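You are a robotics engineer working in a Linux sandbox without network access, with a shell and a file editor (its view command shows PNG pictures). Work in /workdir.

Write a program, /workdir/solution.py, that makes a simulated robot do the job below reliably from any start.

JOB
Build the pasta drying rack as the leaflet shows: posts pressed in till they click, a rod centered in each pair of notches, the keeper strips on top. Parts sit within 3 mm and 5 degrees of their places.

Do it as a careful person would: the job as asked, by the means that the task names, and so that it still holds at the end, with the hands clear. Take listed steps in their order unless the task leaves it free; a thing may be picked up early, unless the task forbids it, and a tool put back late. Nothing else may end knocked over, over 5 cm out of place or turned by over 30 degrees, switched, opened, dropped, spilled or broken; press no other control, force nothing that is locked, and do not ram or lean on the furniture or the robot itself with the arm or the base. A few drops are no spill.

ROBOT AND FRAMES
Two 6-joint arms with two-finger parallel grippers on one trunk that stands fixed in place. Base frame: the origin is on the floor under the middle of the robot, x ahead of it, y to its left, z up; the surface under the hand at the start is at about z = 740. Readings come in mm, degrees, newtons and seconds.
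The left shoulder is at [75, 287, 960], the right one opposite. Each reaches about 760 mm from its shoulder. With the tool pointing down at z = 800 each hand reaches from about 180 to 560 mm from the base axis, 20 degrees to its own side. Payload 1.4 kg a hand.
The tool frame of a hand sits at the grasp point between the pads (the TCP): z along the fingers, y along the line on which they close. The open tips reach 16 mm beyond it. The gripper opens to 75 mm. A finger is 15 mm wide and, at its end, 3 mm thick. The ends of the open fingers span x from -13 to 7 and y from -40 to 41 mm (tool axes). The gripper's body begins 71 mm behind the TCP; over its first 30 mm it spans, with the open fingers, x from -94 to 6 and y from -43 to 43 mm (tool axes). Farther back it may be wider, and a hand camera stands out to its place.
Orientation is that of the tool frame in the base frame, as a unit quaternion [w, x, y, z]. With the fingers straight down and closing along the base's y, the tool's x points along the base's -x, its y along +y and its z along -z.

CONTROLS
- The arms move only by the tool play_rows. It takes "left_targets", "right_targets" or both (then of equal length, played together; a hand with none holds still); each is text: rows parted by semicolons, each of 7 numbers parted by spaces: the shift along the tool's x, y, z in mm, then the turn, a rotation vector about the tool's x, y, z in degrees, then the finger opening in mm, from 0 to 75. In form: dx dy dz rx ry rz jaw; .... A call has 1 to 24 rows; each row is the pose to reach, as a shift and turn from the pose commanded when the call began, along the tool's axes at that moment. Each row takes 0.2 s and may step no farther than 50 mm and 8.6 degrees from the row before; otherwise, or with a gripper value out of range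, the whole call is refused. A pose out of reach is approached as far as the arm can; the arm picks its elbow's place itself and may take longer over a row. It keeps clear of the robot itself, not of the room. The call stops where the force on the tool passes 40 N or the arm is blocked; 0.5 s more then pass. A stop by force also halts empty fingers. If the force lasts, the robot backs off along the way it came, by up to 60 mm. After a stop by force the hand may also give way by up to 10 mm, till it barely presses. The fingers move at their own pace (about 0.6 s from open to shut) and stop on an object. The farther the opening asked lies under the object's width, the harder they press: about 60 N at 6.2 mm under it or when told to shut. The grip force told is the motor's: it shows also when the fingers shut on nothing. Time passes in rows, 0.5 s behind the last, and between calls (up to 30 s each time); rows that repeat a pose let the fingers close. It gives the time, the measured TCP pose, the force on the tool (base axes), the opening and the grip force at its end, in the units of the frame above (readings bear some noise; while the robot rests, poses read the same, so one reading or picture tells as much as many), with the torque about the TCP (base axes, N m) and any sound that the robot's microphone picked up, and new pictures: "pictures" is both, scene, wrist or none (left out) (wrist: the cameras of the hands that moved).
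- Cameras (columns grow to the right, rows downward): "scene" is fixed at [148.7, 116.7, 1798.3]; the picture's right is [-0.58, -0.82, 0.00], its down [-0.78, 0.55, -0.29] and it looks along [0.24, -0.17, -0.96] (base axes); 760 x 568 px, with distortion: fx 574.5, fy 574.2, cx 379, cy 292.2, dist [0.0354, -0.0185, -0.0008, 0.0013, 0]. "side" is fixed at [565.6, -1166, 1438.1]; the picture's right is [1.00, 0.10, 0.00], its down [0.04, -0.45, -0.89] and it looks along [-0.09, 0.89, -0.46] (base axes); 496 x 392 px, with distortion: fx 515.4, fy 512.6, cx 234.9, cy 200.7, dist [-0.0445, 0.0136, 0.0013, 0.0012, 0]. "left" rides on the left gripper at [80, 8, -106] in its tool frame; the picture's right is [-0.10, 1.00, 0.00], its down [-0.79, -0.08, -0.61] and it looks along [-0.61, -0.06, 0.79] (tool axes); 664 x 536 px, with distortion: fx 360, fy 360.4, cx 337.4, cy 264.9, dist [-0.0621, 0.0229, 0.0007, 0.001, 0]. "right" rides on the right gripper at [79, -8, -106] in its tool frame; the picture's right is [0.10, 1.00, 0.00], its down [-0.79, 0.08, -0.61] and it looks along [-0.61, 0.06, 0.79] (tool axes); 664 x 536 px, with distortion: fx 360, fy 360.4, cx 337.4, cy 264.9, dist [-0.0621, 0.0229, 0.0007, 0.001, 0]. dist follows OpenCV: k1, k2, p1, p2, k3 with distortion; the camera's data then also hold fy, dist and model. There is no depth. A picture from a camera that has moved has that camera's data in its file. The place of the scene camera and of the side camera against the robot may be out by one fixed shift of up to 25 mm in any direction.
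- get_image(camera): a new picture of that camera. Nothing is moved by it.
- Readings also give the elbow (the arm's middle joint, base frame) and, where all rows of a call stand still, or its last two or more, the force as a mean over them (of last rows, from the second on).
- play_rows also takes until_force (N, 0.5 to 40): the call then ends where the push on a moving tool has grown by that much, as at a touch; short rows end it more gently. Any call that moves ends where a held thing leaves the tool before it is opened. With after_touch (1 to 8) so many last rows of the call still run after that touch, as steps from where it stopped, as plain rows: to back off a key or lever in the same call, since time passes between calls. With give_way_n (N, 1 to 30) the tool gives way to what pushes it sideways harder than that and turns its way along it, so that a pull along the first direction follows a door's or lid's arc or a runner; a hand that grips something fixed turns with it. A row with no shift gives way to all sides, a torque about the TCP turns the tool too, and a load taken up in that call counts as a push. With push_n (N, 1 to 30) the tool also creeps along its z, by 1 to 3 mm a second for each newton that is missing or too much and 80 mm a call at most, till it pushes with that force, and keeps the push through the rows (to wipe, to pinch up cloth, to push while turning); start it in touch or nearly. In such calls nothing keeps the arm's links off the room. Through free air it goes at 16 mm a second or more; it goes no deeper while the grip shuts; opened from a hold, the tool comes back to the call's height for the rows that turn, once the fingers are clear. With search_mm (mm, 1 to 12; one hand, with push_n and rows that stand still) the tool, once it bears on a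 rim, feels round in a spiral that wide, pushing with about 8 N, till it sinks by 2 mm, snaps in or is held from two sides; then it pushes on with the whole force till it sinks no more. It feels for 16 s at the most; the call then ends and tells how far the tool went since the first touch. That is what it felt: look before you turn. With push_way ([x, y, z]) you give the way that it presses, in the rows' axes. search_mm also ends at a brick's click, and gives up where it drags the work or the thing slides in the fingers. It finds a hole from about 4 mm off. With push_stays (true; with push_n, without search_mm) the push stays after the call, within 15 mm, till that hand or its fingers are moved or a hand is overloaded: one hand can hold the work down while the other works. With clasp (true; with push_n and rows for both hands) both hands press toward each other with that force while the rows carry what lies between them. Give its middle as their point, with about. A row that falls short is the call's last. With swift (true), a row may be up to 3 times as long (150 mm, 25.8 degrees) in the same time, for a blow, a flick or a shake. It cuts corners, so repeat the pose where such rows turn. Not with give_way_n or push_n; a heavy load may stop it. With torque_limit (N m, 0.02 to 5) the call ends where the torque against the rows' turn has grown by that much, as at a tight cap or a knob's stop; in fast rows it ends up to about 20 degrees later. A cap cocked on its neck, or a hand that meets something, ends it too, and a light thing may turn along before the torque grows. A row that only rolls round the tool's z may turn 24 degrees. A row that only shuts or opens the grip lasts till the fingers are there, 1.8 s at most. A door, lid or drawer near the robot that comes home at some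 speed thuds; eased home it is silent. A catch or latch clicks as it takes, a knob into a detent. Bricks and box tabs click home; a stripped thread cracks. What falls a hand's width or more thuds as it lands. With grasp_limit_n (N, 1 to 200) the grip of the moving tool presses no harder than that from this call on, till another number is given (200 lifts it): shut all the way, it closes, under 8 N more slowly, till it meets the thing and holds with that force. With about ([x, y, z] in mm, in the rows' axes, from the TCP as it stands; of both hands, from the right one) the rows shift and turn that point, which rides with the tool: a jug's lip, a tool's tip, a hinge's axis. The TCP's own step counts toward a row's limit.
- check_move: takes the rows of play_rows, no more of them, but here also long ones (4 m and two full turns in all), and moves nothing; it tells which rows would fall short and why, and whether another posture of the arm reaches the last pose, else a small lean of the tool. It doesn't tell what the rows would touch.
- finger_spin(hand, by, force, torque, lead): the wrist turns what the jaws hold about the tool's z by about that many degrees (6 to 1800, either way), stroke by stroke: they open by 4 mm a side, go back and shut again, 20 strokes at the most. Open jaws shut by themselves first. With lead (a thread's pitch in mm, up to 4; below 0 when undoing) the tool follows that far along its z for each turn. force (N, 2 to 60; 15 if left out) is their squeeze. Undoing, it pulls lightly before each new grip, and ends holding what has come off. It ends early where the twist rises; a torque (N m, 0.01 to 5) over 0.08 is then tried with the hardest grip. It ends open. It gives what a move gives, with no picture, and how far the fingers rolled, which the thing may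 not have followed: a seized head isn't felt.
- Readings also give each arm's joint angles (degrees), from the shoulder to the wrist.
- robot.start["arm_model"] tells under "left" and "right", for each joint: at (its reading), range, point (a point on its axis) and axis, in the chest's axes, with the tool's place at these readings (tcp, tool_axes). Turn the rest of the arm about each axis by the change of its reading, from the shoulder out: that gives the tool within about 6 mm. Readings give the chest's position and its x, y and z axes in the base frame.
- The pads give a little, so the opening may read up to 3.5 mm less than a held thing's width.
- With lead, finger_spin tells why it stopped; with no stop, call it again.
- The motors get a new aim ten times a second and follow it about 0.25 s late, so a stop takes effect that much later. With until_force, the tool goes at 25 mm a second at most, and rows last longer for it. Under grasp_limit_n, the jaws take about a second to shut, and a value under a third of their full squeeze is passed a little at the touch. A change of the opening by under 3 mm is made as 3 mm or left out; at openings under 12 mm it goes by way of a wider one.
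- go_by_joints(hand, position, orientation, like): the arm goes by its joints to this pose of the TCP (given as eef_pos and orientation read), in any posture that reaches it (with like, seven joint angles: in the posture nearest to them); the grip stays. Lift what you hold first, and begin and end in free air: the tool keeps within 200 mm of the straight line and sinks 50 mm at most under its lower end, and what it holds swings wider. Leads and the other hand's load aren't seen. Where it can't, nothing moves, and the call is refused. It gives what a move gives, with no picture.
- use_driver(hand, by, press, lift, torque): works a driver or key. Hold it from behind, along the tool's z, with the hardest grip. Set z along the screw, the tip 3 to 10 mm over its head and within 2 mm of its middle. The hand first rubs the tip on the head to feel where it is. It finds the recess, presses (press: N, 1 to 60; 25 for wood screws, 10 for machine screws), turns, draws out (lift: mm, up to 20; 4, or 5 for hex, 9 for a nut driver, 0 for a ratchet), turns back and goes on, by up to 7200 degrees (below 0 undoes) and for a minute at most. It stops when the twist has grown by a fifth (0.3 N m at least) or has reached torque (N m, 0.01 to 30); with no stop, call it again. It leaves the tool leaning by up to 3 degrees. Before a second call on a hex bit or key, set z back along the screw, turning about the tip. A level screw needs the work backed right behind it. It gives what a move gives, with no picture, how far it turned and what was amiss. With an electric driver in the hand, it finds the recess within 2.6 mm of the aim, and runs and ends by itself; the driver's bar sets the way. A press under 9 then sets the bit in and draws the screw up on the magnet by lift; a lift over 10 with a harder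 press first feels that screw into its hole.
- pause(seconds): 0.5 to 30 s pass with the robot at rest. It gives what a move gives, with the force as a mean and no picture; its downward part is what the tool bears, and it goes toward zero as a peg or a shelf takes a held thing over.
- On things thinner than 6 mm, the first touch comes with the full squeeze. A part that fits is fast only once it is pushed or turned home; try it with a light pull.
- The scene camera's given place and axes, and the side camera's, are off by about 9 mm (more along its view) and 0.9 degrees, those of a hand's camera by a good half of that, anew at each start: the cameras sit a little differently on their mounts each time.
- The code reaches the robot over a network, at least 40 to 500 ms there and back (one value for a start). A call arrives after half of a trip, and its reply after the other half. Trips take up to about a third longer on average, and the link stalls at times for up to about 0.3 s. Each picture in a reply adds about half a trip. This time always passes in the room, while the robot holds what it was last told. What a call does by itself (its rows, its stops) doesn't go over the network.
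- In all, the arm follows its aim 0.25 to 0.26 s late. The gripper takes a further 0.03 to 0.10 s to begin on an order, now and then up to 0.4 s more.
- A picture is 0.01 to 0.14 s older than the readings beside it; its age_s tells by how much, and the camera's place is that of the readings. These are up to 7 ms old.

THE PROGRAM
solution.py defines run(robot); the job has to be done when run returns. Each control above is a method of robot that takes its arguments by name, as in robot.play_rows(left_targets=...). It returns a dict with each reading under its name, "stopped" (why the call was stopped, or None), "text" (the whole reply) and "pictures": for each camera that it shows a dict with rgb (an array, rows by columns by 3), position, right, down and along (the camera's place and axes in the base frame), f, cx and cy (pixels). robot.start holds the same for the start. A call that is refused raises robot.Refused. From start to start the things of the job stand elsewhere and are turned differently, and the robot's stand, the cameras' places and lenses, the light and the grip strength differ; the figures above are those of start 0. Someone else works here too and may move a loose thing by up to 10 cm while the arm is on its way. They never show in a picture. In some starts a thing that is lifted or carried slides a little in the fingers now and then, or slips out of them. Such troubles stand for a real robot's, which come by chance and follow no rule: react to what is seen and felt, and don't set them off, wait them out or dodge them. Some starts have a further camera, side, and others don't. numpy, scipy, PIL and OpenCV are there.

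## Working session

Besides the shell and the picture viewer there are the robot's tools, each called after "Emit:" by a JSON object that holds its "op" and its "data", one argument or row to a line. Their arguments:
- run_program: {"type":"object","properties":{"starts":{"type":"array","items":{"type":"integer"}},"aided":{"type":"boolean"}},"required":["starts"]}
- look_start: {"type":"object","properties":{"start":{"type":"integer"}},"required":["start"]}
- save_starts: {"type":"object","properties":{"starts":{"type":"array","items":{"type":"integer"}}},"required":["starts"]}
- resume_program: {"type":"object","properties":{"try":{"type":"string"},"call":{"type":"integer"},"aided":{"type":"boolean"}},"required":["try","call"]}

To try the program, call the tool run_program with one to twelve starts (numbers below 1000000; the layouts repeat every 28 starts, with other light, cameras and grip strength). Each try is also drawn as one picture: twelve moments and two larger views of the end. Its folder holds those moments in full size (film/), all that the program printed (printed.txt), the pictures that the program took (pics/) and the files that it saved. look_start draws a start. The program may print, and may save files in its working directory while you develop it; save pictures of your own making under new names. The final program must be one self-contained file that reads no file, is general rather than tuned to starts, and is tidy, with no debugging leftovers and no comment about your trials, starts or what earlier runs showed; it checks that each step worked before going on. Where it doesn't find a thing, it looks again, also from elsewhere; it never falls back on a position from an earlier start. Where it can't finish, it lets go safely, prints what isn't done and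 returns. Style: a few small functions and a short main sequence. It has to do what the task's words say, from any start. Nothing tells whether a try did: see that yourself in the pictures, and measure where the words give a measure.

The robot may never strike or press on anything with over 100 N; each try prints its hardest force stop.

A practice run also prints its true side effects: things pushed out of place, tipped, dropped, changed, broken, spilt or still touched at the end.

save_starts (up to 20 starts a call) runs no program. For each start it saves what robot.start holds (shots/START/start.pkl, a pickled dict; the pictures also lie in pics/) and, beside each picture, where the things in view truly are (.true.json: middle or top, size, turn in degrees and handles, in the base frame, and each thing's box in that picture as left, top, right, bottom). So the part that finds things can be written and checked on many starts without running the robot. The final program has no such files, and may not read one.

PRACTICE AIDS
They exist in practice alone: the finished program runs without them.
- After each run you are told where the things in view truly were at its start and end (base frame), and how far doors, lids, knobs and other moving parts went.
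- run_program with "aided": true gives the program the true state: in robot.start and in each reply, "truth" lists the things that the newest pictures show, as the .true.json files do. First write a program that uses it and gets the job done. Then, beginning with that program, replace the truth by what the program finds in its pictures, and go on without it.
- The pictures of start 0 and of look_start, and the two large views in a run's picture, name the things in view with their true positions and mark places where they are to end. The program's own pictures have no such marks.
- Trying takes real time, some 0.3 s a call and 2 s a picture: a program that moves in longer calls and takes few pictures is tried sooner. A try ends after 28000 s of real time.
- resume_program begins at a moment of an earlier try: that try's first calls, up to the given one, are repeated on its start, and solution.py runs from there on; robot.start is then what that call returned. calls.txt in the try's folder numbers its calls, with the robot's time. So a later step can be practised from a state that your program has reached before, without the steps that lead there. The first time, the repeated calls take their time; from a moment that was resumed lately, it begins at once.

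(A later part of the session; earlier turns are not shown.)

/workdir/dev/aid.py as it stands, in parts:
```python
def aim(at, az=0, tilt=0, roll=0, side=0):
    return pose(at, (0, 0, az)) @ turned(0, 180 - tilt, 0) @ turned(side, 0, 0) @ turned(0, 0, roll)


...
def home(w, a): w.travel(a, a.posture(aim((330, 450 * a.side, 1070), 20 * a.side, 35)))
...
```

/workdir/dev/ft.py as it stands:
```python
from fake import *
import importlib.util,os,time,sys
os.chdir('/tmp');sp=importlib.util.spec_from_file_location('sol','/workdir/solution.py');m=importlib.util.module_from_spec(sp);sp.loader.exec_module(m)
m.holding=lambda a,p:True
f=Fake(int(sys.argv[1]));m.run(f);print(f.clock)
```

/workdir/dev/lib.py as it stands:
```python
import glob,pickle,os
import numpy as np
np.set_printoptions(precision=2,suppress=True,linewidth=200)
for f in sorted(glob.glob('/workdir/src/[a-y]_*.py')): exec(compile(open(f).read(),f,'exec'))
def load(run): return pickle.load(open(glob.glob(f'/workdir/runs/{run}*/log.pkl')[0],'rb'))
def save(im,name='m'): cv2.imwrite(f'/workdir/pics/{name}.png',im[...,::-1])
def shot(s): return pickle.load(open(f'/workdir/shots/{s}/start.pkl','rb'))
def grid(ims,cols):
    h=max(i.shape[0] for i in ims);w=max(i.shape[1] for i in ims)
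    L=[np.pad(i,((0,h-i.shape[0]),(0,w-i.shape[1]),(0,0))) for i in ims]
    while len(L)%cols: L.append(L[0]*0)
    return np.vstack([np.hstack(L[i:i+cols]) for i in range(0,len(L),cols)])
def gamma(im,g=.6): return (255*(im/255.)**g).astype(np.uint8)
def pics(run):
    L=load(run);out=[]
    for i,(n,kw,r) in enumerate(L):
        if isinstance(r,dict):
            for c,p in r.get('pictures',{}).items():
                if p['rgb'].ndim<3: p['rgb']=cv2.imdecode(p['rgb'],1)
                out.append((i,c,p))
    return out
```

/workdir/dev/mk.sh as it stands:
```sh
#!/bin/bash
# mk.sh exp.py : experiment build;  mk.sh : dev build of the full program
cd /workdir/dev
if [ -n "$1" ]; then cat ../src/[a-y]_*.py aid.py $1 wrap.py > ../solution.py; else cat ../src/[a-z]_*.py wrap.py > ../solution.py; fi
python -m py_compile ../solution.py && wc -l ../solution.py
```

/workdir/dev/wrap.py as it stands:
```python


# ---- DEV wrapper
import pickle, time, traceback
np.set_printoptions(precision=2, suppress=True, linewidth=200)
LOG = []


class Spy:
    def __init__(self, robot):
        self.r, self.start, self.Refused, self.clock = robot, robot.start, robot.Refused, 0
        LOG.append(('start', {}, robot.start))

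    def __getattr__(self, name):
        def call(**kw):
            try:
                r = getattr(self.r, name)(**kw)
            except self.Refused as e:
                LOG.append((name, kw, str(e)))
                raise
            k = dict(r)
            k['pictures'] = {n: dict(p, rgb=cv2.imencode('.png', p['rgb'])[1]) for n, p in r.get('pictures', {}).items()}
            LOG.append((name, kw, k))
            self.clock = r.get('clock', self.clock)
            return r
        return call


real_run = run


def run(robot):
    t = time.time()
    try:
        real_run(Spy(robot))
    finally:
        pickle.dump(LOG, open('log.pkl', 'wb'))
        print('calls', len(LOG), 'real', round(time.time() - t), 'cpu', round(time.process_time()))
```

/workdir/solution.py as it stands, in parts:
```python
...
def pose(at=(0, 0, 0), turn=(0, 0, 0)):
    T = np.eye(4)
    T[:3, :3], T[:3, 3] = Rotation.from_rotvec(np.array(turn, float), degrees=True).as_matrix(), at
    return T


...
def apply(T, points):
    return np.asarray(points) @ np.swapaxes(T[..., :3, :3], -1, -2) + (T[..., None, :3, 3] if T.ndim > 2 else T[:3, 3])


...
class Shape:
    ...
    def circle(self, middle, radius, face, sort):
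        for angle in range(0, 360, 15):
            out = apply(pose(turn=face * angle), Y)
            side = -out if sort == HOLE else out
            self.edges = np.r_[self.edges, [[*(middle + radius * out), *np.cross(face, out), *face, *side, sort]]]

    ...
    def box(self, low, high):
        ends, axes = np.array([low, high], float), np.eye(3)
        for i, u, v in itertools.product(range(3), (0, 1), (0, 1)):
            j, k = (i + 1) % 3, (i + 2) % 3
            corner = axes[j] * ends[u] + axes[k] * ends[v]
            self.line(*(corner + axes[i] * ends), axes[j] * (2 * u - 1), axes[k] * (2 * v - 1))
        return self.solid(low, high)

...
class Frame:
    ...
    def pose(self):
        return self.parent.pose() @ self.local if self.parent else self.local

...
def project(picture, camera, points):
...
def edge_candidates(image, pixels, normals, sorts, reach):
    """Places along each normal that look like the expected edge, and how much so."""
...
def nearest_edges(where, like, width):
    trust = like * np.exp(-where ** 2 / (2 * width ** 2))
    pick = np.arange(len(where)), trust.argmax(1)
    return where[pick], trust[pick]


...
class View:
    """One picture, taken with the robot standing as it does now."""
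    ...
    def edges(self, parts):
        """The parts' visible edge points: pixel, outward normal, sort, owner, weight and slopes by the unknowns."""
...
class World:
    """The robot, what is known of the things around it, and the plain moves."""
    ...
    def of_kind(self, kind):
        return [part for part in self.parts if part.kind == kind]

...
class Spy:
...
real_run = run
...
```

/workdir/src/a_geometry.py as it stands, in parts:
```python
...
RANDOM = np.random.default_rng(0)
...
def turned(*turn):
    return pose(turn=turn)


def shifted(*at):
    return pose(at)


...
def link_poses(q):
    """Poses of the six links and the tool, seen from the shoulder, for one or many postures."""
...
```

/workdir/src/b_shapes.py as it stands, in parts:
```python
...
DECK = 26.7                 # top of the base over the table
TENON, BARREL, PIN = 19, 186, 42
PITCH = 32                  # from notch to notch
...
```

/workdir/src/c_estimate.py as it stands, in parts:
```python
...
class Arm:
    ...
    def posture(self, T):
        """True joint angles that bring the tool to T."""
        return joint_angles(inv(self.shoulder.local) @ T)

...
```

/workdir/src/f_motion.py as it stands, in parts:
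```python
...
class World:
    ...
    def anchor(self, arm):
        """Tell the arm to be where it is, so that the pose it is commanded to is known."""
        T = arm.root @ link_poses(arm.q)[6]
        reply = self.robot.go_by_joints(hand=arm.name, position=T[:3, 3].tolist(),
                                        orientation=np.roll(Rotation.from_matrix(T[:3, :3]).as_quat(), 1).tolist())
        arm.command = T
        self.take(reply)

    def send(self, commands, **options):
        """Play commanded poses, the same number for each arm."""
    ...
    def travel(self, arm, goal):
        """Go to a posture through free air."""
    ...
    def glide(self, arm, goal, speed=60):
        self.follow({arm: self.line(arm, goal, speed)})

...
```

```bash
cd /workdir/dev; ./mk.sh e5.py; time python ft.py 8 2>&1 | tail -60
```

```text
1113 ../solution.py
plan 0.8484358055120287 [-0.91  0.   -0.42] [[-2.71 -5.19 30.04 40.17  1.15 -2.46]
 [35.09  9.87 14.39 40.83 -2.15  4.61]]
[131.62   0.  ] [ 365. -313.  767.]
pick post 171.18378692406284 0.0
  miss [ 2.04 -1.73  4.57  0.44  0.52  0.44]
  miss [ 2.04 -1.73  4.57  0.44  0.52  0.44] 0.0
left [80.85  0.  ] [ 5.02  0.   -1.4   0.   -0.52 -0.  ]
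right [87.38  0.  ] [ 5.02  0.   -1.4   0.   -0.52 -0.  ]
scene [10.56  0.  ] [ 5.02  0.   -1.4   0.   -0.52 -0.  ]
30 [ 2.25  2.36 32.81] [-0.29  0.87  0.31] [0 0 0]
23 [-0.34 -1.02 17.15] [ 0.29 -0.46 -0.28] [0 0 0]
23 [ 0.26  0.97 28.87] [-0.29  0.47  0.28] [0 0 0]
23 [-0.33 -1.02 17.15] [ 0.29 -0.46 -0.28] [0 0 0]
[91.39  0.  ] [-0.33 -1.02 17.15]
23 [ 0.26  0.97 28.87] [-0.29  0.47  0.28] [0 0 0] []
12 [-0.51 -1.14  6.16] [ 0.29 -0.46 -0.28] [0 0 0] []
6 [2.35 2.44 8.83] [-0.29  0.87  0.31] [0 0 0] []
0 [-0.69 -1.27 -5.83] [ 0.29 -0.46 -0.28] [0 0 0] []
F 4 [-14.33  -8.85 -15.01] [-0.3  -2.37  0.09] [0 0 0] []
F 8 [-35.45 -25.09 -42.43] [ 0.24 -6.93 -0.79] [0 0 0] []
F 12 [-50.79 -33.58 -70.74] [-0.32 -8.77 -0.34] [0 0 0] []
F 16 [ -75.67  -52.76 -111.97] [  0.19 -13.17  -1.27] [0 0 0] []
F 20 [ -98.57  -66.22 -155.93] [ -0.33 -16.12  -0.85] [0 0 0] []
F 25 [-116.56  -80.81 -199.91] [  0.16 -18.65  -1.67] [0 0 0] []
F 30 [-142.74  -96.15 -243.11] [ -0.33 -21.86  -1.2 ] [0 0 0] []
F 15 [ -68.57  -47.84 -272.66] [  0.2  -10.4   -1.03] [0 0 0] []
F 0 [   2.02    2.2  -275.32] [-0.29  0.27  0.26] [0 0 0] []
[3. 0.] [   2.02    2.2  -275.32]
plan 1.3061691065742589 [-0.82  0.   -0.57] [[-10.85  31.7  -12.44  36.22   6.2   -8.92]
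 [ 24.59  22.52   1.29  31.28  -2.63   3.76]]
[166.16   0.  ] [ 563. -385.  767.]
calls 73 real 10 cpu 18
Traceback (most recent call last):
  File "/workdir/dev/ft.py", line 5, in <module>
    f=Fake(int(sys.argv[1]));m.run(f);print(f.clock)
                             ~~~~~^^^
  File "/workdir/solution.py", line 1110, in run
    real_run(Spy(robot))
    ~~~~~~~~^^^^^^^^^^^^
  File "/workdir/solution.py", line 1040, in run
    pick(w, post, plan)
    ~~~~^^^^^^^^^^^^^^^
  File "/workdir/solution.py", line 935, in pick
    world.travel(arm, arm.posture(part.pose() @ plan.spin @ plan.hold @ shifted(0, 0, -BACK_OFF)))
    ~~~~~~~~~~~~^^^^^^^^^^^^^^^^^^^^^^^^^^^^^^^^^^^^^^^^^^^^^^^^^^^^^^^^^^^^^^^^^^^^^^^^^^^^^^^^^^
  File "/workdir/solution.py", line 783, in travel
    raise Trouble(f'no free way for the {arm.name} arm')
sol.Trouble: no free way for the right arm
real	0m10.323s
user	0m18.033s
sys	0m0.316s
```

View /workdir/pics/leaf.png

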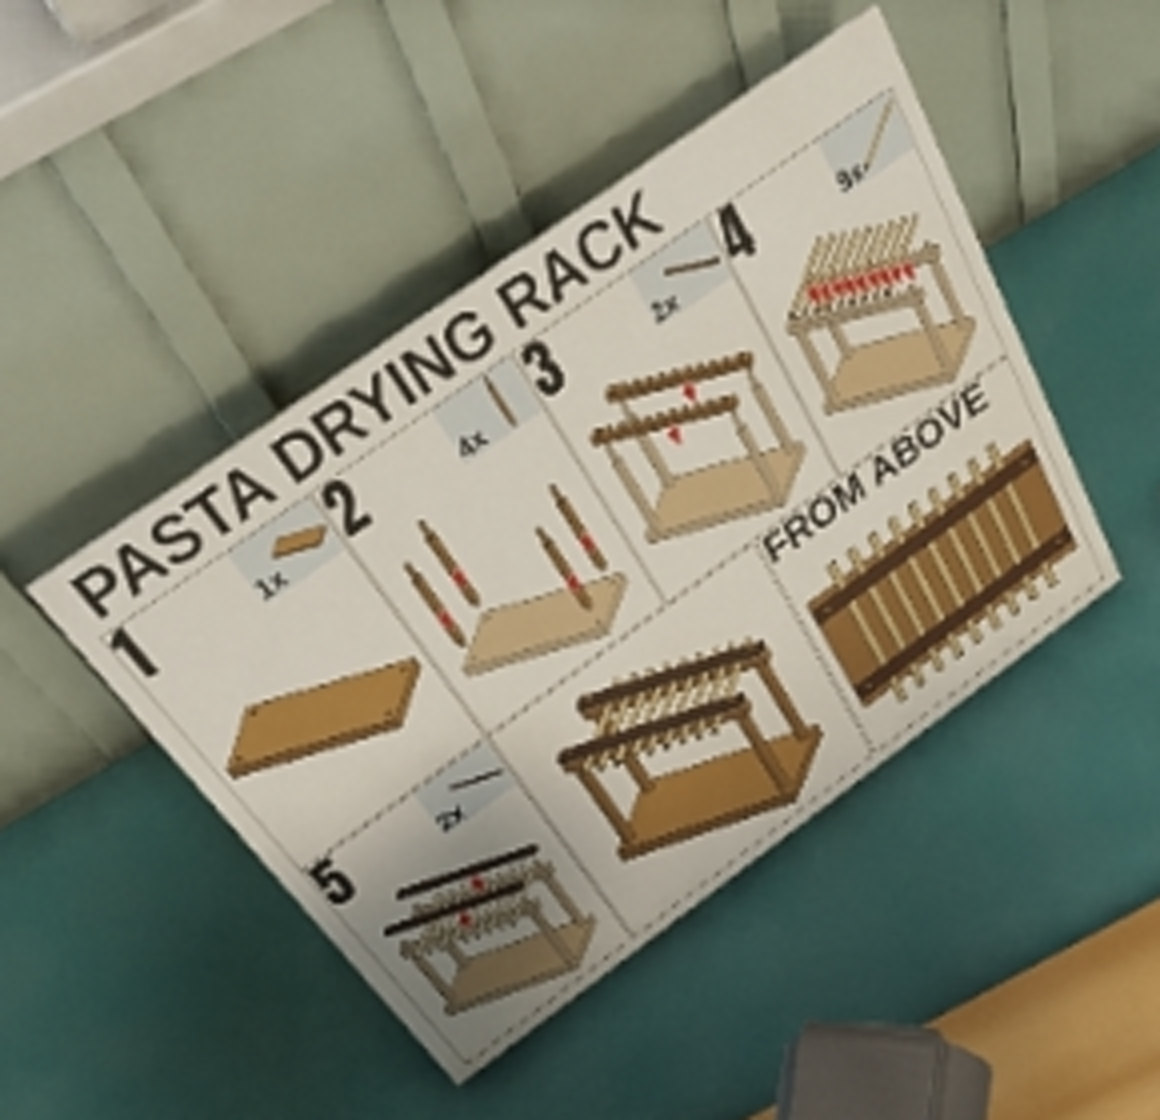

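Emit:
{"op": "run_program", "data": {
  "starts": [8],
  "aided": true
}}

```text
start 8: the program crashed; ended at 151 s after 69 calls; force stops 0; side effects: none; picture: runs/009_start8/film.png
truly, at the start (base frame, mm): pasta rack base middle [457.0, 60.0, 753.0], turned 80.0 degrees; notched rail middle [295.0, 53.0, 751.0], turned -88.0 degrees; keeper strip middle [424.0, -184.0, 746.0], turned 3.0 degrees; notched rail middle [236.0, 57.0, 751.0], turned -88.0 degrees; keeper strip middle [405.0, -237.0, 746.0], turned -1.0 degrees; drying rod middle [244.0, 370.0, 758.0], turned -84.0 degrees; drying rod middle [279.0, 374.0, 758.0], turned -84.0 degrees; drying rod middle [313.0, 377.0, 758.0], turned -84.0 degrees; drying rod middle [348.0, 381.0, 758.0], turned -84.0 degrees; drying rod middle [381.0, 384.0, 758.0], turned -84.0 degrees; drying rod middle [418.0, 388.0, 758.0], turned -84.0 degrees; drying rod middle [453.0, 392.0, 758.0], turned -84.0 degrees; drying rod middle [485.0, 395.0, 758.0], turned -84.0 degrees; drying rod middle [522.0, 399.0, 758.0], turned -84.0 degrees; rack post middle [365.0, -313.0, 872.0], turned -110.0 degrees; rack post middle [431.0, -337.0, 872.0], turned -110.0 degrees
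truly, at the end (base frame, mm): pasta rack base middle [457.0, 60.0, 753.0], turned 80.0 degrees; notched rail middle [295.0, 53.0, 751.0], turned -88.0 degrees; keeper strip middle [424.0, -184.0, 746.0], turned 3.0 degrees; notched rail middle [236.0, 57.0, 751.0], turned -88.0 degrees; keeper strip middle [405.0, -237.0, 746.0], turned -1.0 degrees; drying rod middle [244.0, 370.0, 758.0], turned -84.0 degrees; drying rod middle [279.0, 374.0, 758.0], turned -84.0 degrees; drying rod middle [313.0, 377.0, 758.0], turned -84.0 degrees; drying rod middle [348.0, 381.0, 758.0], turned -84.0 degrees; drying rod middle [381.0, 384.0, 758.0], turned -84.0 degrees; drying rod middle [418.0, 388.0, 758.0], turned -84.0 degrees; drying rod middle [453.0, 392.0, 758.0], turned -84.0 degrees; drying rod middle [485.0, 395.0, 758.0], turned -84.0 degrees; drying rod middle [522.0, 399.0, 758.0], turned -84.0 degrees; rack post middle [369.0, -87.0, 875.0], turned -79.0 degrees; rack post middle [431.0, -337.0, 872.0], turned -110.0 degrees
8.06]
pick post 186.8899232974945 149.4975493867219
  miss [-0.48 -0.42 -0.97  0.    0.15  0.14]
  miss [-0.45 -0.51 -0.21  0.02  0.04  0.14] 20.5
left [106.44  92.44] [-0.51 -0.19  0.49  0.   -0.34 -0.2 ]
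right [120.21  93.33] [-0.38 -0.16  0.14 -0.   -0.22  0.12]
scene [10.4 10.4] [-0.39 -0.15  0.14 -0.   -0.23  0.12]
30 [-1.5   0.18 26.67] [-0.28 -0.32 -0.02] [-3.6 -1.9 -0.2]
23 [-1.   -1.47 19.99] [ 0.19 -0.24  0.07] [5.2 3.1 1.6]
23 [-1.02 -1.9  20.84] [ 0.31 -0.3   0.  ] [ 0.7 -0.3 -3.2]
23 [-1.19 -2.59 20.94] [ 0.04 -0.36 -0.11] [ 1.9  0.  -1.7]
[118.66 105.69] [-2.14 -2.82 20.51]
23 [-3.14 -2.58 22.73] [ 0.25 -0.55  0.04] [-0.5 -1.2 -2. ] []
12 [ 0.32 -0.56 11.14] [-0.01 -0.16 -0.11] [0.1 0.5 2.5] []
6 [-0.59 -0.42  5.72] [ 0.14 -0.19  0.04] [3.1 1.8 1.1] []
0 [0.31 0.71 5.41] [-0.13  0.2   0.03] [0.7 1.2 6.4] []
F 4 [-0.23  0.49  5.29] [-0.11  0.09 -0.07] [-1.1  -1.85  2.71] []
F 8 [-0.13 -0.38  4.73] [-0.1  -0.01 -0.09] [-1.89 -0.07  7.53] []
F 12 [-0.42 -1.3   3.97] [ 0.04 -0.19  0.  ] [-0.47  1.02 12.28] []
F 16 [-1.32 -2.18  2.46] [ 0.09 -0.37  0.01] [ 0.37  0.24 18.89] ['heard: snap']
F 20 [-3.11 -4.22  0.42] [ 0.   -0.76 -0.19] [-1.22 -0.61 21.86] []
F 25 [-6.83 -5.53 -2.57] [-0.01 -1.19 -0.15] [ 1.21  0.3  23.63] []
F 30 [-7.04 -7.66 -5.36] [ 0.06 -1.55 -0.31] [-1.15 -0.52 31.88] []
F 15 [ 2.25 -0.81  2.27] [0.17 0.86 0.04] [ 0.77  0.81 20.02] []
F 0 [2.39 0.47 3.83] [0.19 0.77 0.16] [-5.87 -4.04 -0.29] []
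[109.97 108.97] [-0.15  0.88  1.23]
plan 1.330228532789412 [-0.82  0.   -0.57] [[-10.99  33.16 -13.28  36.84   6.17  -9.12]
 [ 23.94  23.51   1.13  31.41  -1.51   3.18]]
calls 70 real 187 cpu 11
Traceback (most recent call last):
  File "solution.py", line 1110, in run
    real_run(Spy(robot))
    ~~~~~~~~^^^^^^^^^^^^
  File "solution.py", line 1038, in run
    watch(w, L, post.pose()[:3, 3] + np.array([[0, 0, 50], [0, 0, 200]]), R.all_balls(plan.postures[:4]))
    ~~~~~^^^^^^^^^^^^^^^^^^^^^^^^^^^^^^^^^^^^^^^^^^^^^^^^^^^^^^^^^^^^^^^^^^^^^^^^^^^^^^^^^^^^^^^^^^^^^^^^
  File "solution.py", line 925, in watch
    world.travel(arm, postures[best])
    ~~~~~~~~~~~~^^^^^^^^^^^^^^^^^^^^^
  File "solution.py", line 783, in travel
    raise Trouble(f'no free way for the {arm.name} arm')
<run_path>.Trouble: no free way for the left arm
```

```bash
cd /workdir/dev; cat ../runs/009_start8/printed.txt | head -8; python -c "
from lib import *
P=pics('009');print([(i,c) for i,c,p in P])
save(grid([gamma(p['rgb'],.8) for i,c,p in P[-9:] if c!='scene'][-6:],3))
"; cat ../shots/8/pics/000_scene.true.json | python -c "
import json,sys
for t in json.load(sys.stdin)['things']: print(t)" | sort -u -k2,3 | head
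```

```text
plan 0.8594191723398988 [-0.91  0.   -0.42] [[-3.64 -4.09 29.49 40.64  1.97 -3.09]
 [34.2  10.3  14.3  41.04 -0.89  3.74]]
[184.91 158.52] [ 365.15 -313.4   768.06]
pick post 186.8899232974945 149.4975493867219
  miss [-0.48 -0.42 -0.97  0.    0.15  0.14]
  miss [-0.45 -0.51 -0.21  0.02  0.04  0.14] 20.5
left [106.44  92.44] [-0.51 -0.19  0.49  0.   -0.34 -0.2 ]
right [120.21  93.33] [-0.38 -0.16  0.14 -0.   -0.22  0.12]
[(0, 'scene'), (0, 'right'), (0, 'left'), (0, 'side'), (7, 'scene'), (8, 'side'), (10, 'left'), (13, 'left'), (16, 'left'), (18, 'left'), (21, 'left'), (24, 'right'), (26, 'right'), (28, 'right'), (30, 'right'), (32, 'right'), (35, 'left'), (37, 'right'), (44, 'left'), (45, 'right'), (46, 'scene'), (51, 'left'), (56, 'left'), (66, 'left'), (69, 'left')]
{'name': 'drying rod', 'centre': [244.0, 370.0, 758.0], 'size': [220.0, 12.0, 12.0], 'yaw': -84.0, 'tilt': 11, 'foot_top_z': [751.0, 765.0], 'box': [217, 465, 292, 523]}
{'name': 'keeper strip', 'centre': [424.0, -184.0, 746.0], 'size': [360.0, 22.0, 12.0], 'yaw': 3.0, 'tilt': 0, 'foot_top_z': [740.0, 752.0], 'box': [440, 175, 555, 337]}
{'name': 'notched rail', 'centre': [295.0, 53.0, 751.0], 'size': [360.0, 22.0, 22.0], 'yaw': -88.0, 'tilt': 0, 'foot_top_z': [740.0, 762.0], 'box': [350, 317, 506, 420]}
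{'name': 'pasta rack base', 'centre': [457.0, 60.0, 753.0], 'size': [360.0, 170.0, 27.0], 'yaw': 80.0, 'tilt': 0, 'foot_top_z': [740.0, 767.0], 'box': [268, 225, 473, 341]}
{'name': 'rack post', 'centre': [365.0, -313.0, 872.0], 'size': [22.0, 22.0, 248.0], 'yaw': -110.0, 'tilt': 0, 'foot_top_z': [748.0, 996.0], 'box': [584, 197, 622, 228]}
```

View /workdir/pics/m.png

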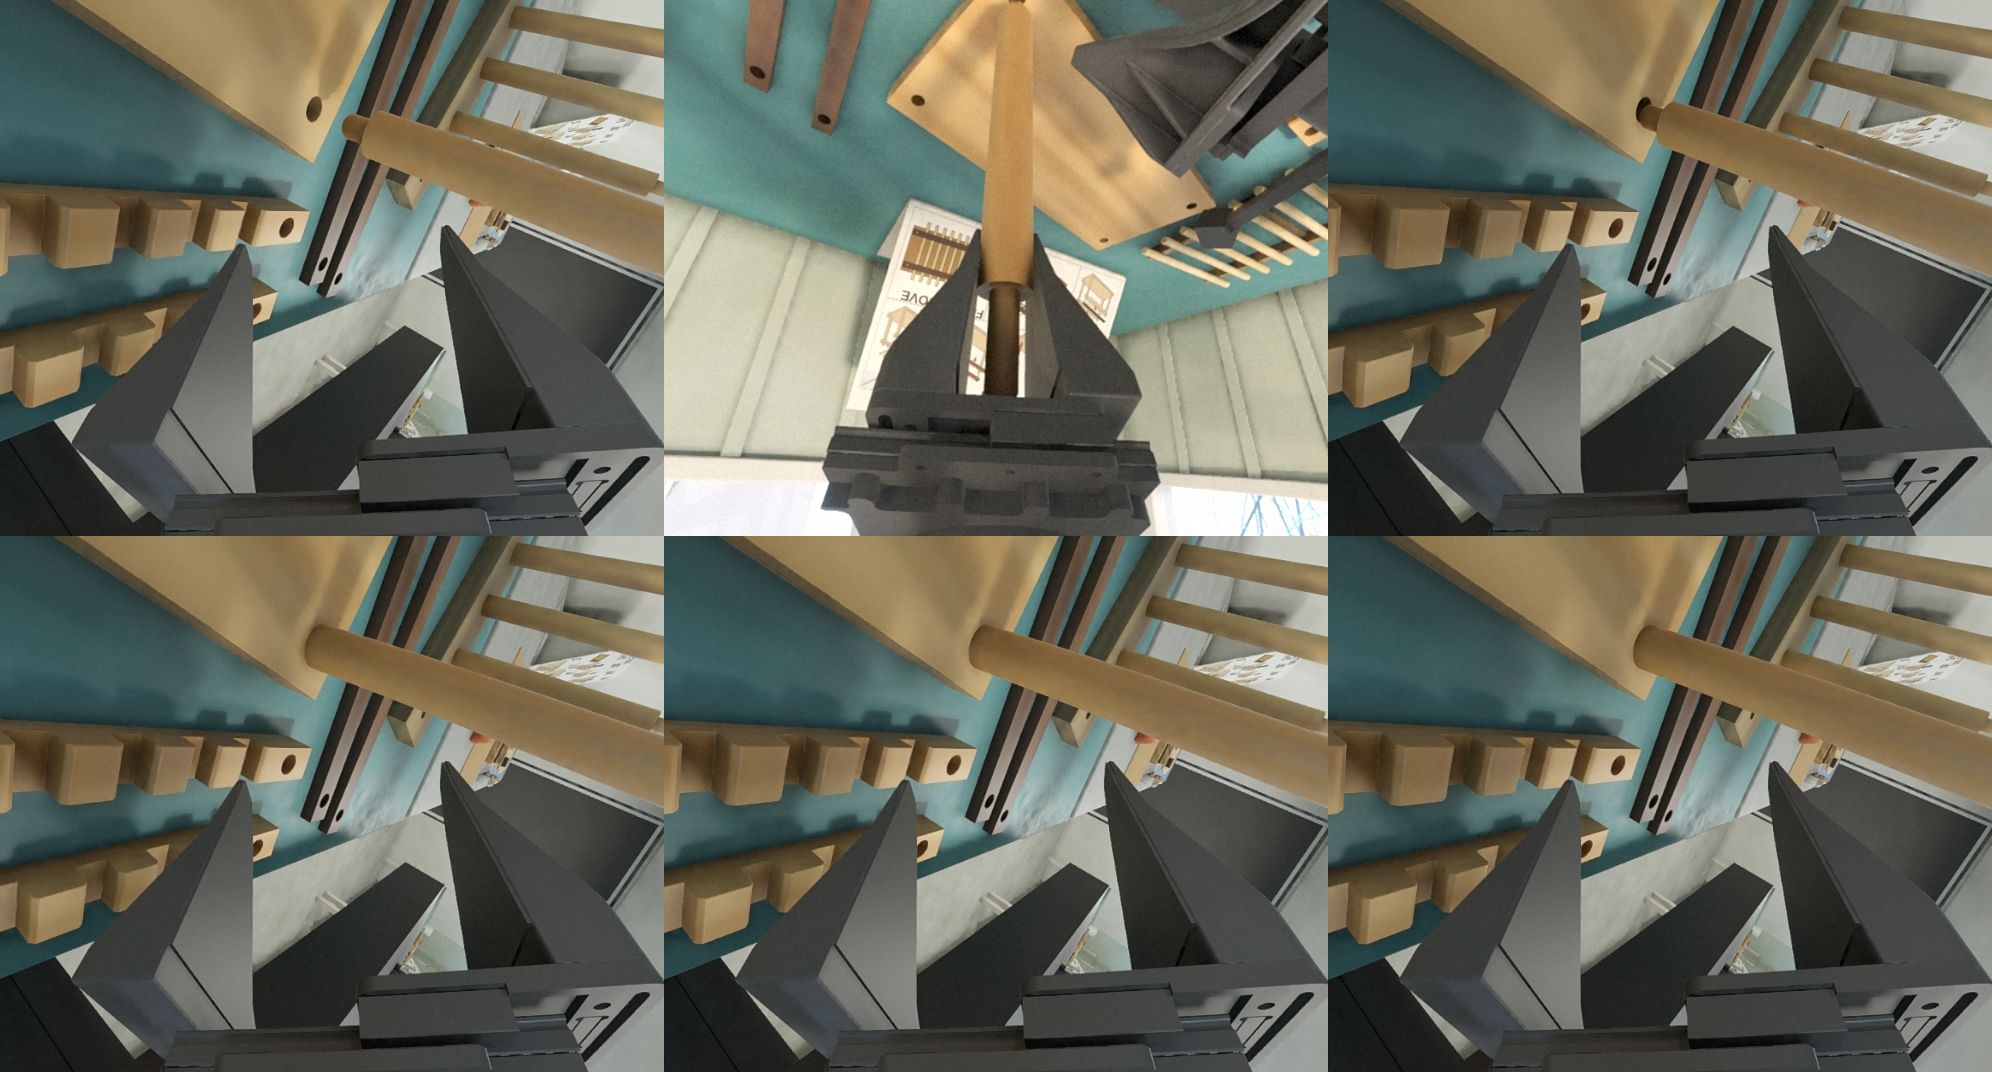

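```bash
cd /workdir/dev; cat rp.py; cat > replay.py <<'EOF'
"""re-runs a try's own solution on its logged replies; hooks see every fit"""
import importlib.util,os,sys,glob,pickle,cv2,numpy as np
np.set_printoptions(precision=2,suppress=True,linewidth=200)
class End(BaseException): pass
class Replay:
    class Refused(Exception): pass
    def __init__(s,run,stop=None):
        s.dir=glob.glob(f'/workdir/runs/{run}*')[0]
        s.L=pickle.load(open(s.dir+'/log.pkl','rb'));s.start=s.L[0][2];s.i=0;s.stop=stop or len(s.L)
    def __getattr__(s,name):
        def call(**kw):
            s.i+=1
            if s.i>=min(s.stop,len(s.L)): raise End
            n,k,r=s.L[s.i]
            if n!=name: print('DIVERGED at',s.i,n,name);raise End
            if isinstance(r,str): raise s.Refused(r)
            r=dict(r);r['pictures']={c:dict(p,rgb=cv2.imdecode(p['rgb'],1)) for c,p in r['pictures'].items()}
            return r
        return call
def module(path):
    sp=importlib.util.spec_from_file_location('sol',path);m=importlib.util.module_from_spec(sp);sp.loader.exec_module(m);return m
def overlay(m,v,parts=None,scale=1,g=.75):
    w=v.world;parts=parts or [p for p in w.parts if p.known]
    im=cv2.resize((255*(v.image/255)**g).astype(np.uint8),None,fx=scale,fy=scale,interpolation=cv2.INTER_CUBIC)
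    px,n,sort,owner,wt,J=v.edges(parts)
    if len(px):
        where,like=m.edge_candidates(v.image,px,n,sort,4);miss,tr=m.nearest_edges(where,like,.8);hit=(tr>.12)&(abs(miss)<1.3)
        for p,h in zip(px,hit): cv2.circle(im,tuple(np.round(((p+.5)*scale-.5)*8).astype(int)),8 if scale>1 else 5,(0,255,0) if h else (255,0,0),-1,cv2.LINE_AA,3)
    return im
def go(run,stop=None,hook=None,path=None,quiet=True):
    r=Replay(run,stop);m=module(path or r.dir+'/solution.py');box={}
    init=m.World.__init__
    def init2(s,*a): box['w']=s;init(s,*a)
    m.World.__init__=init2
    fit=m.View.fit
    def fit2(s,*a,**k):
        t=fit(s,*a,**k)
        if hook: hook(m,s,r.i,t)
        return t
    m.View.fit=fit2
    if quiet: m.print=lambda *a,**k:None
    try: m.real_run(m.Spy(r))
    except End: pass
    except m.Trouble as e: print('Trouble',e)
    return m,box.get('w'),r
EOF
ls ../runs/009_start8; cat > /tmp/a.py <<'EOF'
import sys;sys.path.insert(0,'/workdir/dev')
from replay import *
import lib
out=[]
def hook(m,v,i,t):
    if i in(35,37,44,45):
        p=v.world.of_kind('post')[0];im=overlay(m,v,[p],3)
        c=m.project(v.picture,v.camera.pose(),m.apply(p.pose(),[[-10,0,0],[205,0,0]]))*3
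        for u in c.astype(int):
            if 0<u[0]<im.shape[1] and 0<u[1]<im.shape[0]: out.append(np.pad(im,((250,250),(250,250),(0,0)))[u[1]:u[1]+500,u[0]:u[0]+500])
m,w,r=go('009',hook=hook,path='/workdir/solution.py')
lib.save(lib.grid(out,3))
EOF
python /tmp/a.py
```

```text
from lib import *
def qread(r,h):
    g=1 if h=='left' else -1
    return (np.delete(r[h+'_joint angles'],2)-[0,0,90,0,90,0])*[-g,1,1,1,g,-g]
def extra(r): return [l for l in r['text'].split('\n') if not l.startswith(('left_','right_','chest','clock')) and 'allow a turn' not in l]
def commands(L):
    cmd={}
    for i,(n,kw,r) in enumerate(L):
        if n=='go_by_joints':
            T=shifted(*kw['position']);T[:3,:3]=Rotation.from_quat(np.roll(kw['orientation'],-1)).as_matrix();cmd[kw['hand']]=T
        if n=='play_rows':
            for h in('left','right'):
                if h+'_targets' in kw:
                    R=np.array([x.split() for x in kw[h+'_targets'].split(';')],float);P=np.array([cmd[h]@pose(x[:3],x[3:6]) for x in R]);cmd[h]=P[-1]
                    yield i,h,joint_angles(shifted(-60,-300*(1 if h=='left' else -1),-960)@P),P,r
calls.txt
film
film.png
log.pkl
pics
printed.txt
solution.py
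Trouble no free way for the left arm
```

View /workdir/pics/m.png

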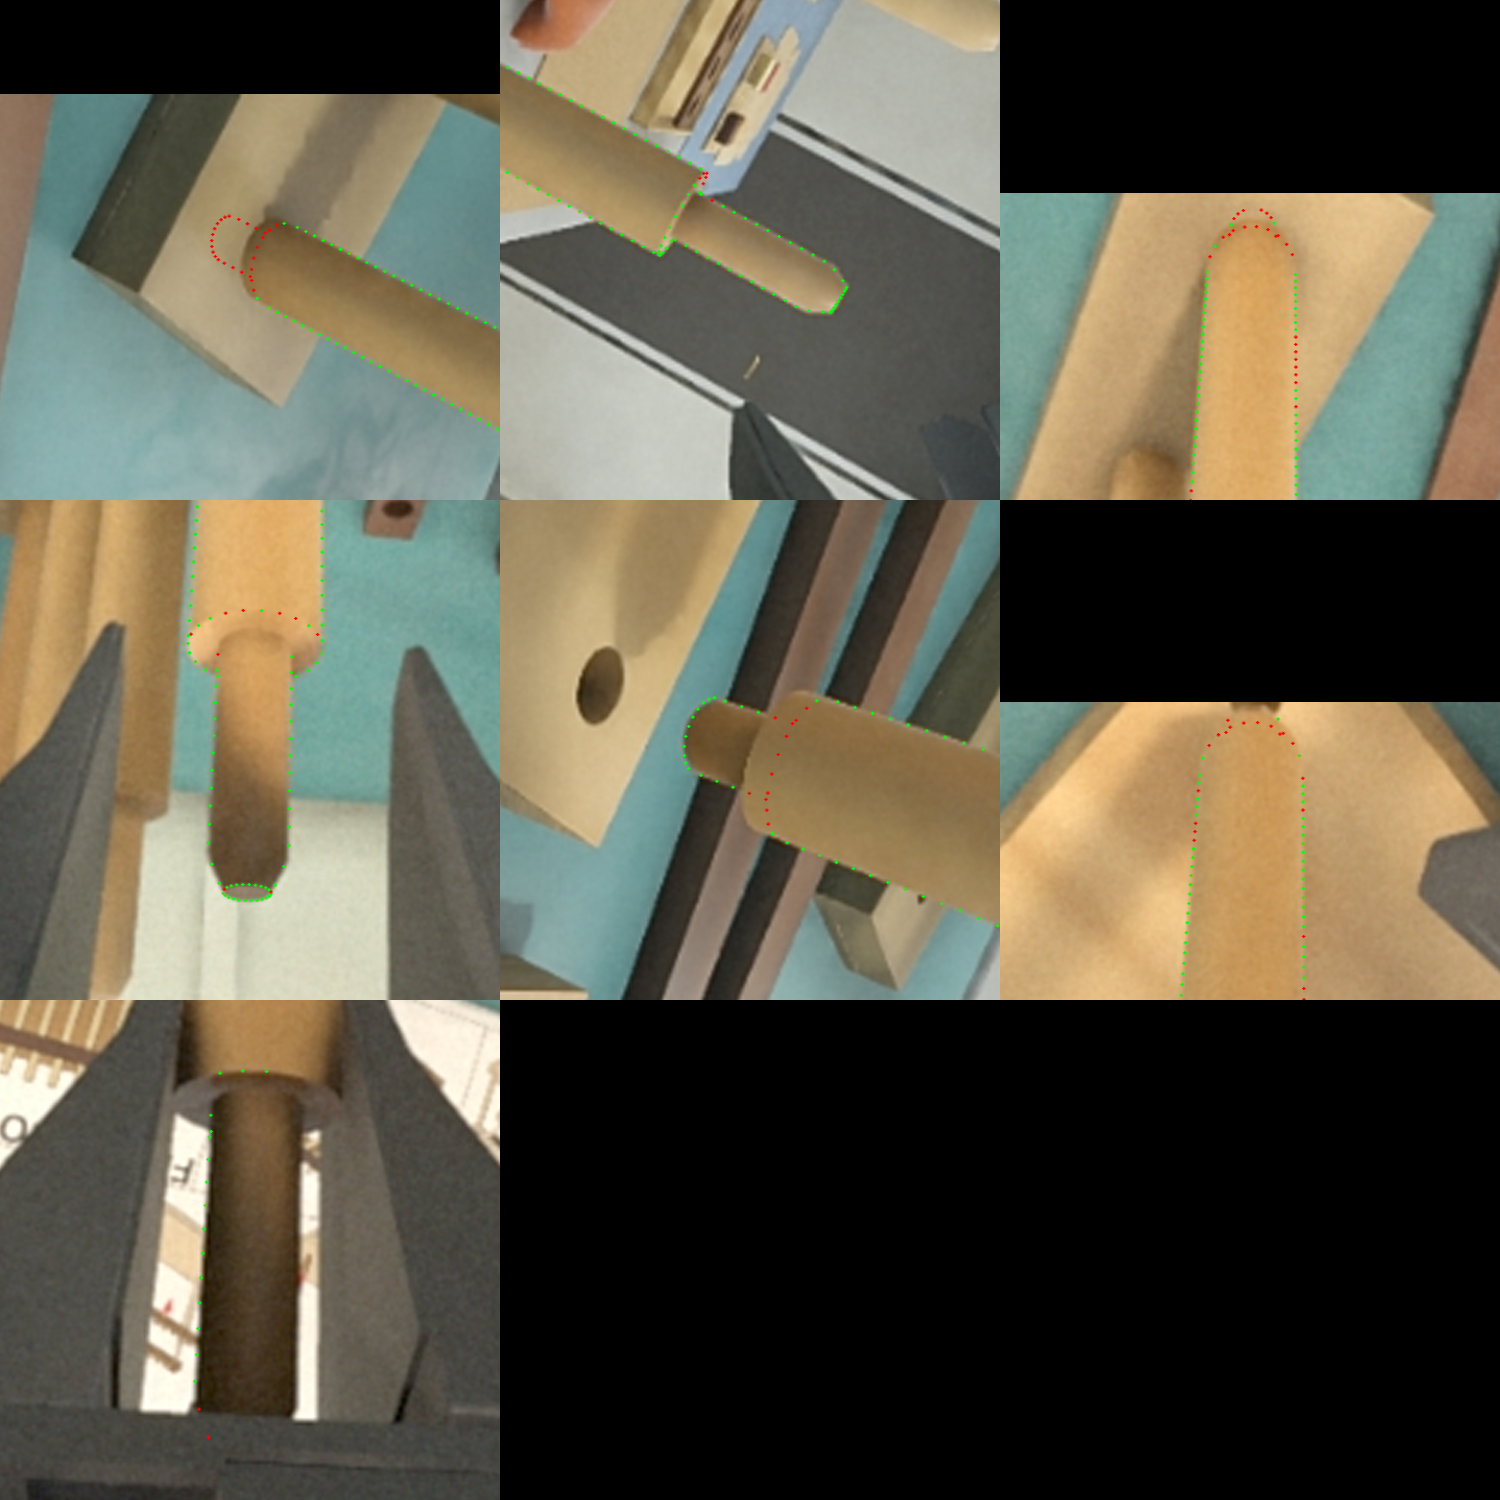

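```bash
cd /workdir/dev; cat > /tmp/a.py <<'EOF'
import sys;sys.path.insert(0,'/workdir/dev')
from replay import *
r=Replay('009');m=module(r.dir+'/solution.py');m.print=lambda *a,**k:None
f0=m.World.follow
def f(s,ways,pushes=None,**o):
    q0={a:a.joints.copy() for a in ways}
    f0(s,ways,pushes,**o)
    for a,p in ways.items():
        if not pushes: print(r.i,a.name[0],'H' if a.held else ' ','mv',np.round(p[-1]-q0[a],1),'lead*way',a.lead*a.way,'way',a.way.astype(int),'q',np.round(a.q[1:4]))
m.World.follow=f
np.set_printoptions(formatter={'float':lambda x:'%5.2f'%x if abs(x)<10 else '%5.0f'%x,'int':lambda x:'+' if x>0 else '-'})
try: m.real_run(m.Spy(r))
except BaseException as e: print(e)
EOF
python /tmp/a.py
```

```text
3 l   mv [-2.10 -5.20 -3.60  1.70  3.80 -1.90] lead*way [ 0.18  0.80  0.19  0.22  0.56  0.30] way [- - - + + -] q [ 2.00 -2.00    83]
4 l   mv [   60   -14    11   -24 -9.20    37] lead*way [ 0.27  0.66  0.67  0.79  0.68  0.41] way [+ - + - - +] q [  -12  8.00    59]
5 r   mv [ 2.90 -4.00 -4.60  2.80 -5.60  2.60] lead*way [ 0.28  0.59  1.07  0.66  0.57  0.39] way [+ - - + - +] q [ 7.00 -7.00    84]
6 r   mv [  -75   -18    15   -26    12   -53] lead*way [-0.18  0.67  0.65  0.58  0.20 -0.29] way [- - + - + -] q [  -12  8.00    59]
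9 l   mv [  -48    13    17   -12 -0.40   -78] lead*way [ 0.43  0.58  0.49  0.67 -0.31  0.63] way [- + + - - -] q [ 2.00    25    47]
12 l   mv [  -14 -8.00 -1.10    10  6.70   157] lead*way [-0.01  0.62  0.41  0.49  0.39  0.75] way [- - - + + +] q [-6.00    24    57]
15 l   mv [   32    24   -25    20   -22  -179] lead*way [ 0.34  0.46  0.46  0.54  0.88  0.46] way [+ + - + - -] q [   18 -2.00    77]
17 l   mv [   14   -11    38   -32   -15    11] lead*way [ 0.05  0.83  0.58  0.71  0.65  0.10] way [+ - + - - +] q [ 6.00    36    45]
20 l   mv [  -26  6.20   -20    11    12   172] lead*way [ 0.20  0.55  0.51  0.54  0.57  0.75] way [- + - + + +] q [   13    17    56]
22 l   mv [   42   -24 -9.00  4.40    21   -82] lead*way [ 0.17  0.46  0.75  0.52  0.67  0.85] way [+ - - + + -] q [  -11  8.00    60]
23 r   mv [   63 -6.20    40   -37  4.40    32] lead*way [ 0.78 -0.13  0.74  0.83  0.15  0.71] way [+ - + - + +] q [  -19    48    22]
25 r   mv [   30  5.40  2.10 -3.10   -28   -90] lead*way [ 0.46  0.51  0.45  0.50  0.73  0.12] way [+ + + - - -] q [  -13    50    19]
27 r   mv [-7.90    32   -54    48  9.50   -33] lead*way [ 0.46  0.76  0.88  0.76  0.59  0.61] way [- + - + + -] q [   19 -4.00    66]
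29 r   mv [-4.40 -0.20    14   -23  6.80    59] lead*way [ 0.31  0.66  0.76  0.93  0.50  0.40] way [- - + - + +] q [   18  9.00    44]
31 r   mv [   15  4.10    11   -20   -28    38] lead*way [ 0.16  0.59  0.91  1.04  0.45  0.41] way [+ + + - - +] q [   23    19    24]
33 r   mv [  -95   -34   -12    35    36 -2.20] lead*way [ 0.48  0.41  0.63  0.55  0.77  0.53] way [- - + + + -] q [  -11  8.00    59]
34 l   mv [  -87    30    14   -71   -17    67] lead*way [ 0.06  1.24 -0.26  0.45  0.53  0.56] way [- + + - - +] q [   18    22   -11]
36 r   mv [   27  1.40    17 -8.20 -3.90  5.80] lead*way [ 0.36  0.67  0.66 -0.14  0.65  0.36] way [+ + + + - +] q [  -10    24    51]
38 r   mv [ 0.70  2.60  3.00 -6.10 -0.90  0.30] lead*way [ 0.08  0.65  0.66  0.98  0.43  0.25] way [+ + + - - +] q [-7.00    27    46]
39 r   mv [-0.00  2.40  2.30 -4.80 -0.10  0.00] lead*way [ 0.25  0.60  0.78  1.03  0.44  0.26] way [+ + + - - +] q [-5.00    29    41]
41 r H mv [-0.00 -0.90 -9.50    10  0.00 -0.00] lead*way [ 0.29  0.75  0.60  0.05  0.33  0.18] way [+ - - + - +] q [-6.00    20    52]
42 l   mv [ 0.80  2.90    32   -28    14  6.90] lead*way [ 0.29  1.04  0.91  1.73  0.51  0.59] way [+ + + - + +] q [   21    54   -39]
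43 r H mv [   38    14   -15 -0.70 -2.20  6.50] lead*way [ 0.07  0.48  0.91  0.29  0.26  0.02] way [+ + - - - +] q [ 9.00  5.00    51]
47 r H mv [-0.20  0.10  2.40 -2.80  0.30 -0.10] lead*way [ 0.29  0.42  0.06  0.30  0.34  0.18] way [- + + - + -] q [ 9.00  8.00    48]
48 r H mv [-0.10 -0.20  1.10 -1.30 -0.10  0.10] lead*way [ 0.07  0.76 -0.16  0.23  0.47  0.26] way [- - + - - +] q [ 9.00    10    46]
49 r H mv [ 0.20 -0.10 -0.60  0.40 -0.10 -0.00] lead*way [ 0.31  0.79  0.72  0.70  0.36  0.16] way [+ - - + - +] q [ 9.00    10    46]
50 r H mv [ 0.20 -0.10 -0.30  0.10  0.00 -0.10] lead*way [ 0.30  0.77  0.70  0.61  0.37  0.16] way [+ - - + - -] q [ 9.00    10    46]
52 r H mv [ 0.10 -0.00 -0.50  0.00  0.00  0.10] lead*way [ 0.26  0.67  0.38 -0.02  0.41  0.16] way [+ - - + - +] q [ 9.00  9.00    47]
53 r H mv [ 0.10  0.30  2.20 -3.10 -0.00 -0.10] lead*way [ 0.16  0.44  0.55  0.66  0.33  0.24] way [+ + + - - -] q [   10    11    44]
54 r H mv [ 0.00 -0.10  1.30 -1.40  0.10  0.10] lead*way [ 0.20  0.83  0.53  0.79  0.39  0.20] way [+ - + - + +] q [   10    12    43]
55 r H mv [ 0.10  0.10  1.30 -1.50 -0.00 -0.10] lead*way [ 0.14  1.05  1.18  1.53  0.35  0.22] way [+ + + - + -] q [   10    13    42]
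68 r   mv [ 0.10 -4.90 -3.70  8.70 -0.00  0.10] lead*way [ 0.11  1.02  0.61  0.49  0.20  0.09] way [+ - - + + +] q [ 5.00    10    50]
no free way for the left arm
```

```bash
cd /workdir; sed -i 's/^TENON, BARREL, PIN = 19, 186, 42/TENON, BARREL, PIN = 16, 190, 42/' src/b_shapes.py; cd dev; cat > e6.py <<'EOF'


def run(robot):
    w = World(robot); L, R = w.arms['left'], w.arms['right']
    for a in (L, R): w.anchor(a)
    arms = (L, R)
    for a in arms:
        w.glide(a, shifted(0, 0, max(0, 1040 - a.pose()[2, 3])) @ a.pose() @ turned(0, -8, 0), 150)
        home(w, a)
    w.travel(R, R.posture(aim((400, -200, 1020), 20, 20, 60)))
    w.travel(L, L.posture(aim((450, 250, 1050), -10, 60, 0)))
    def go(qs):
        w.send({a: [a.root @ link_poses(q)[6] for q in qs[a]] for a in arms})
    q0 = {a: a.q.copy() for a in arms}
    for d in list(np.arange(0, 2.01, .2)) + list(np.arange(1.8, -1.21, -.2)):
        go({a: [q0[a] + d] for a in arms}); print('ramp %.1f' % d, L.q - q0[L], R.q - q0[R])
    F = np.array([.3, .7, .65, .65, .5, .35])
    for name, pat in (('plain', [0, 0]), ('fast', [2.4, -2.1, 1.8, -1.5, 1.2, -.9, .6, -.3, 0]),
                      ('slow', np.repeat([1.7, -1.5, 1.3, -1.1, .9, -.7, .5, 0], 2)),
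                      ('big', [4, -4, 3.5, -3, 2.6, -2.3, 2, -1.7, 1.4, -1.1, .8, -.5, 0])):
        E = []
        for k in range(6):
            t = {a: q0[a] + RANDOM.uniform(-2, 2, 6) for a in arms}
            go({a: [t[a] + p * F * [1, 1, -1, 1, 1, 1] for p in pat] for a in arms})
            E.append(np.r_[L.q - t[L], R.q - t[R]])
        print(name, '\n', np.mean(E, 0), '\n', np.std(E, 0))
EOF
./mk.sh e6.py; python ft.py 8 | tail -3
```

```text
1091 ../solution.py
 [-0.  0. -0.  0.  0.  0.  0.  0. -0.  0. -0.  0.] 
 [0. 0. 0. 0. 0. 0. 0. 0. 0. 0. 0. 0.]
calls 59 real 0 cpu 1Traceback (most recent call last):
  File "/workdir/dev/ft.py", line 5, in <module>
    f=Fake(int(sys.argv[1]));m.run(f);print(f.clock)
                             ~~~~~^^^
  File "/workdir/solution.py", line 1088, in run
    real_run(Spy(robot))
    ~~~~~~~~^^^^^^^^^^^^
  File "/workdir/solution.py", line 1051, in run
    go({a: [t[a] + p * F * [1, 1, -1, 1, 1, 1] for p in pat] for a in arms})
    ~~^^^^^^^^^^^^^^^^^^^^^^^^^^^^^^^^^^^^^^^^^^^^^^^^^^^^^^^^^^^^^^^^^^^^^^
  File "/workdir/solution.py", line 1040, in go
    w.send({a: [a.root @ link_poses(q)[6] for q in qs[a]] for a in arms})
    ~~~~~~^^^^^^^^^^^^^^^^^^^^^^^^^^^^^^^^^^^^^^^^^^^^^^^^^^^^^^^^^^^^^^^
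  File "/workdir/solution.py", line 749, in send
    reply = self.robot.play_rows(**rows, **options)
  File "/workdir/solution.py", line 1070, in call
    r = getattr(self.r, name)(**kw)
  File "/workdir/dev/fake.py", line 23, in play_rows
    for A,B in zip(P,P[1:]): d=offset(A,B);assert norm(d[:3])<50 and norm(d[3:])<8.6
                                                  ^^^^^^^^^^^^^^^^^^^^^^^^^^^^^^^^^^
AssertionError
```

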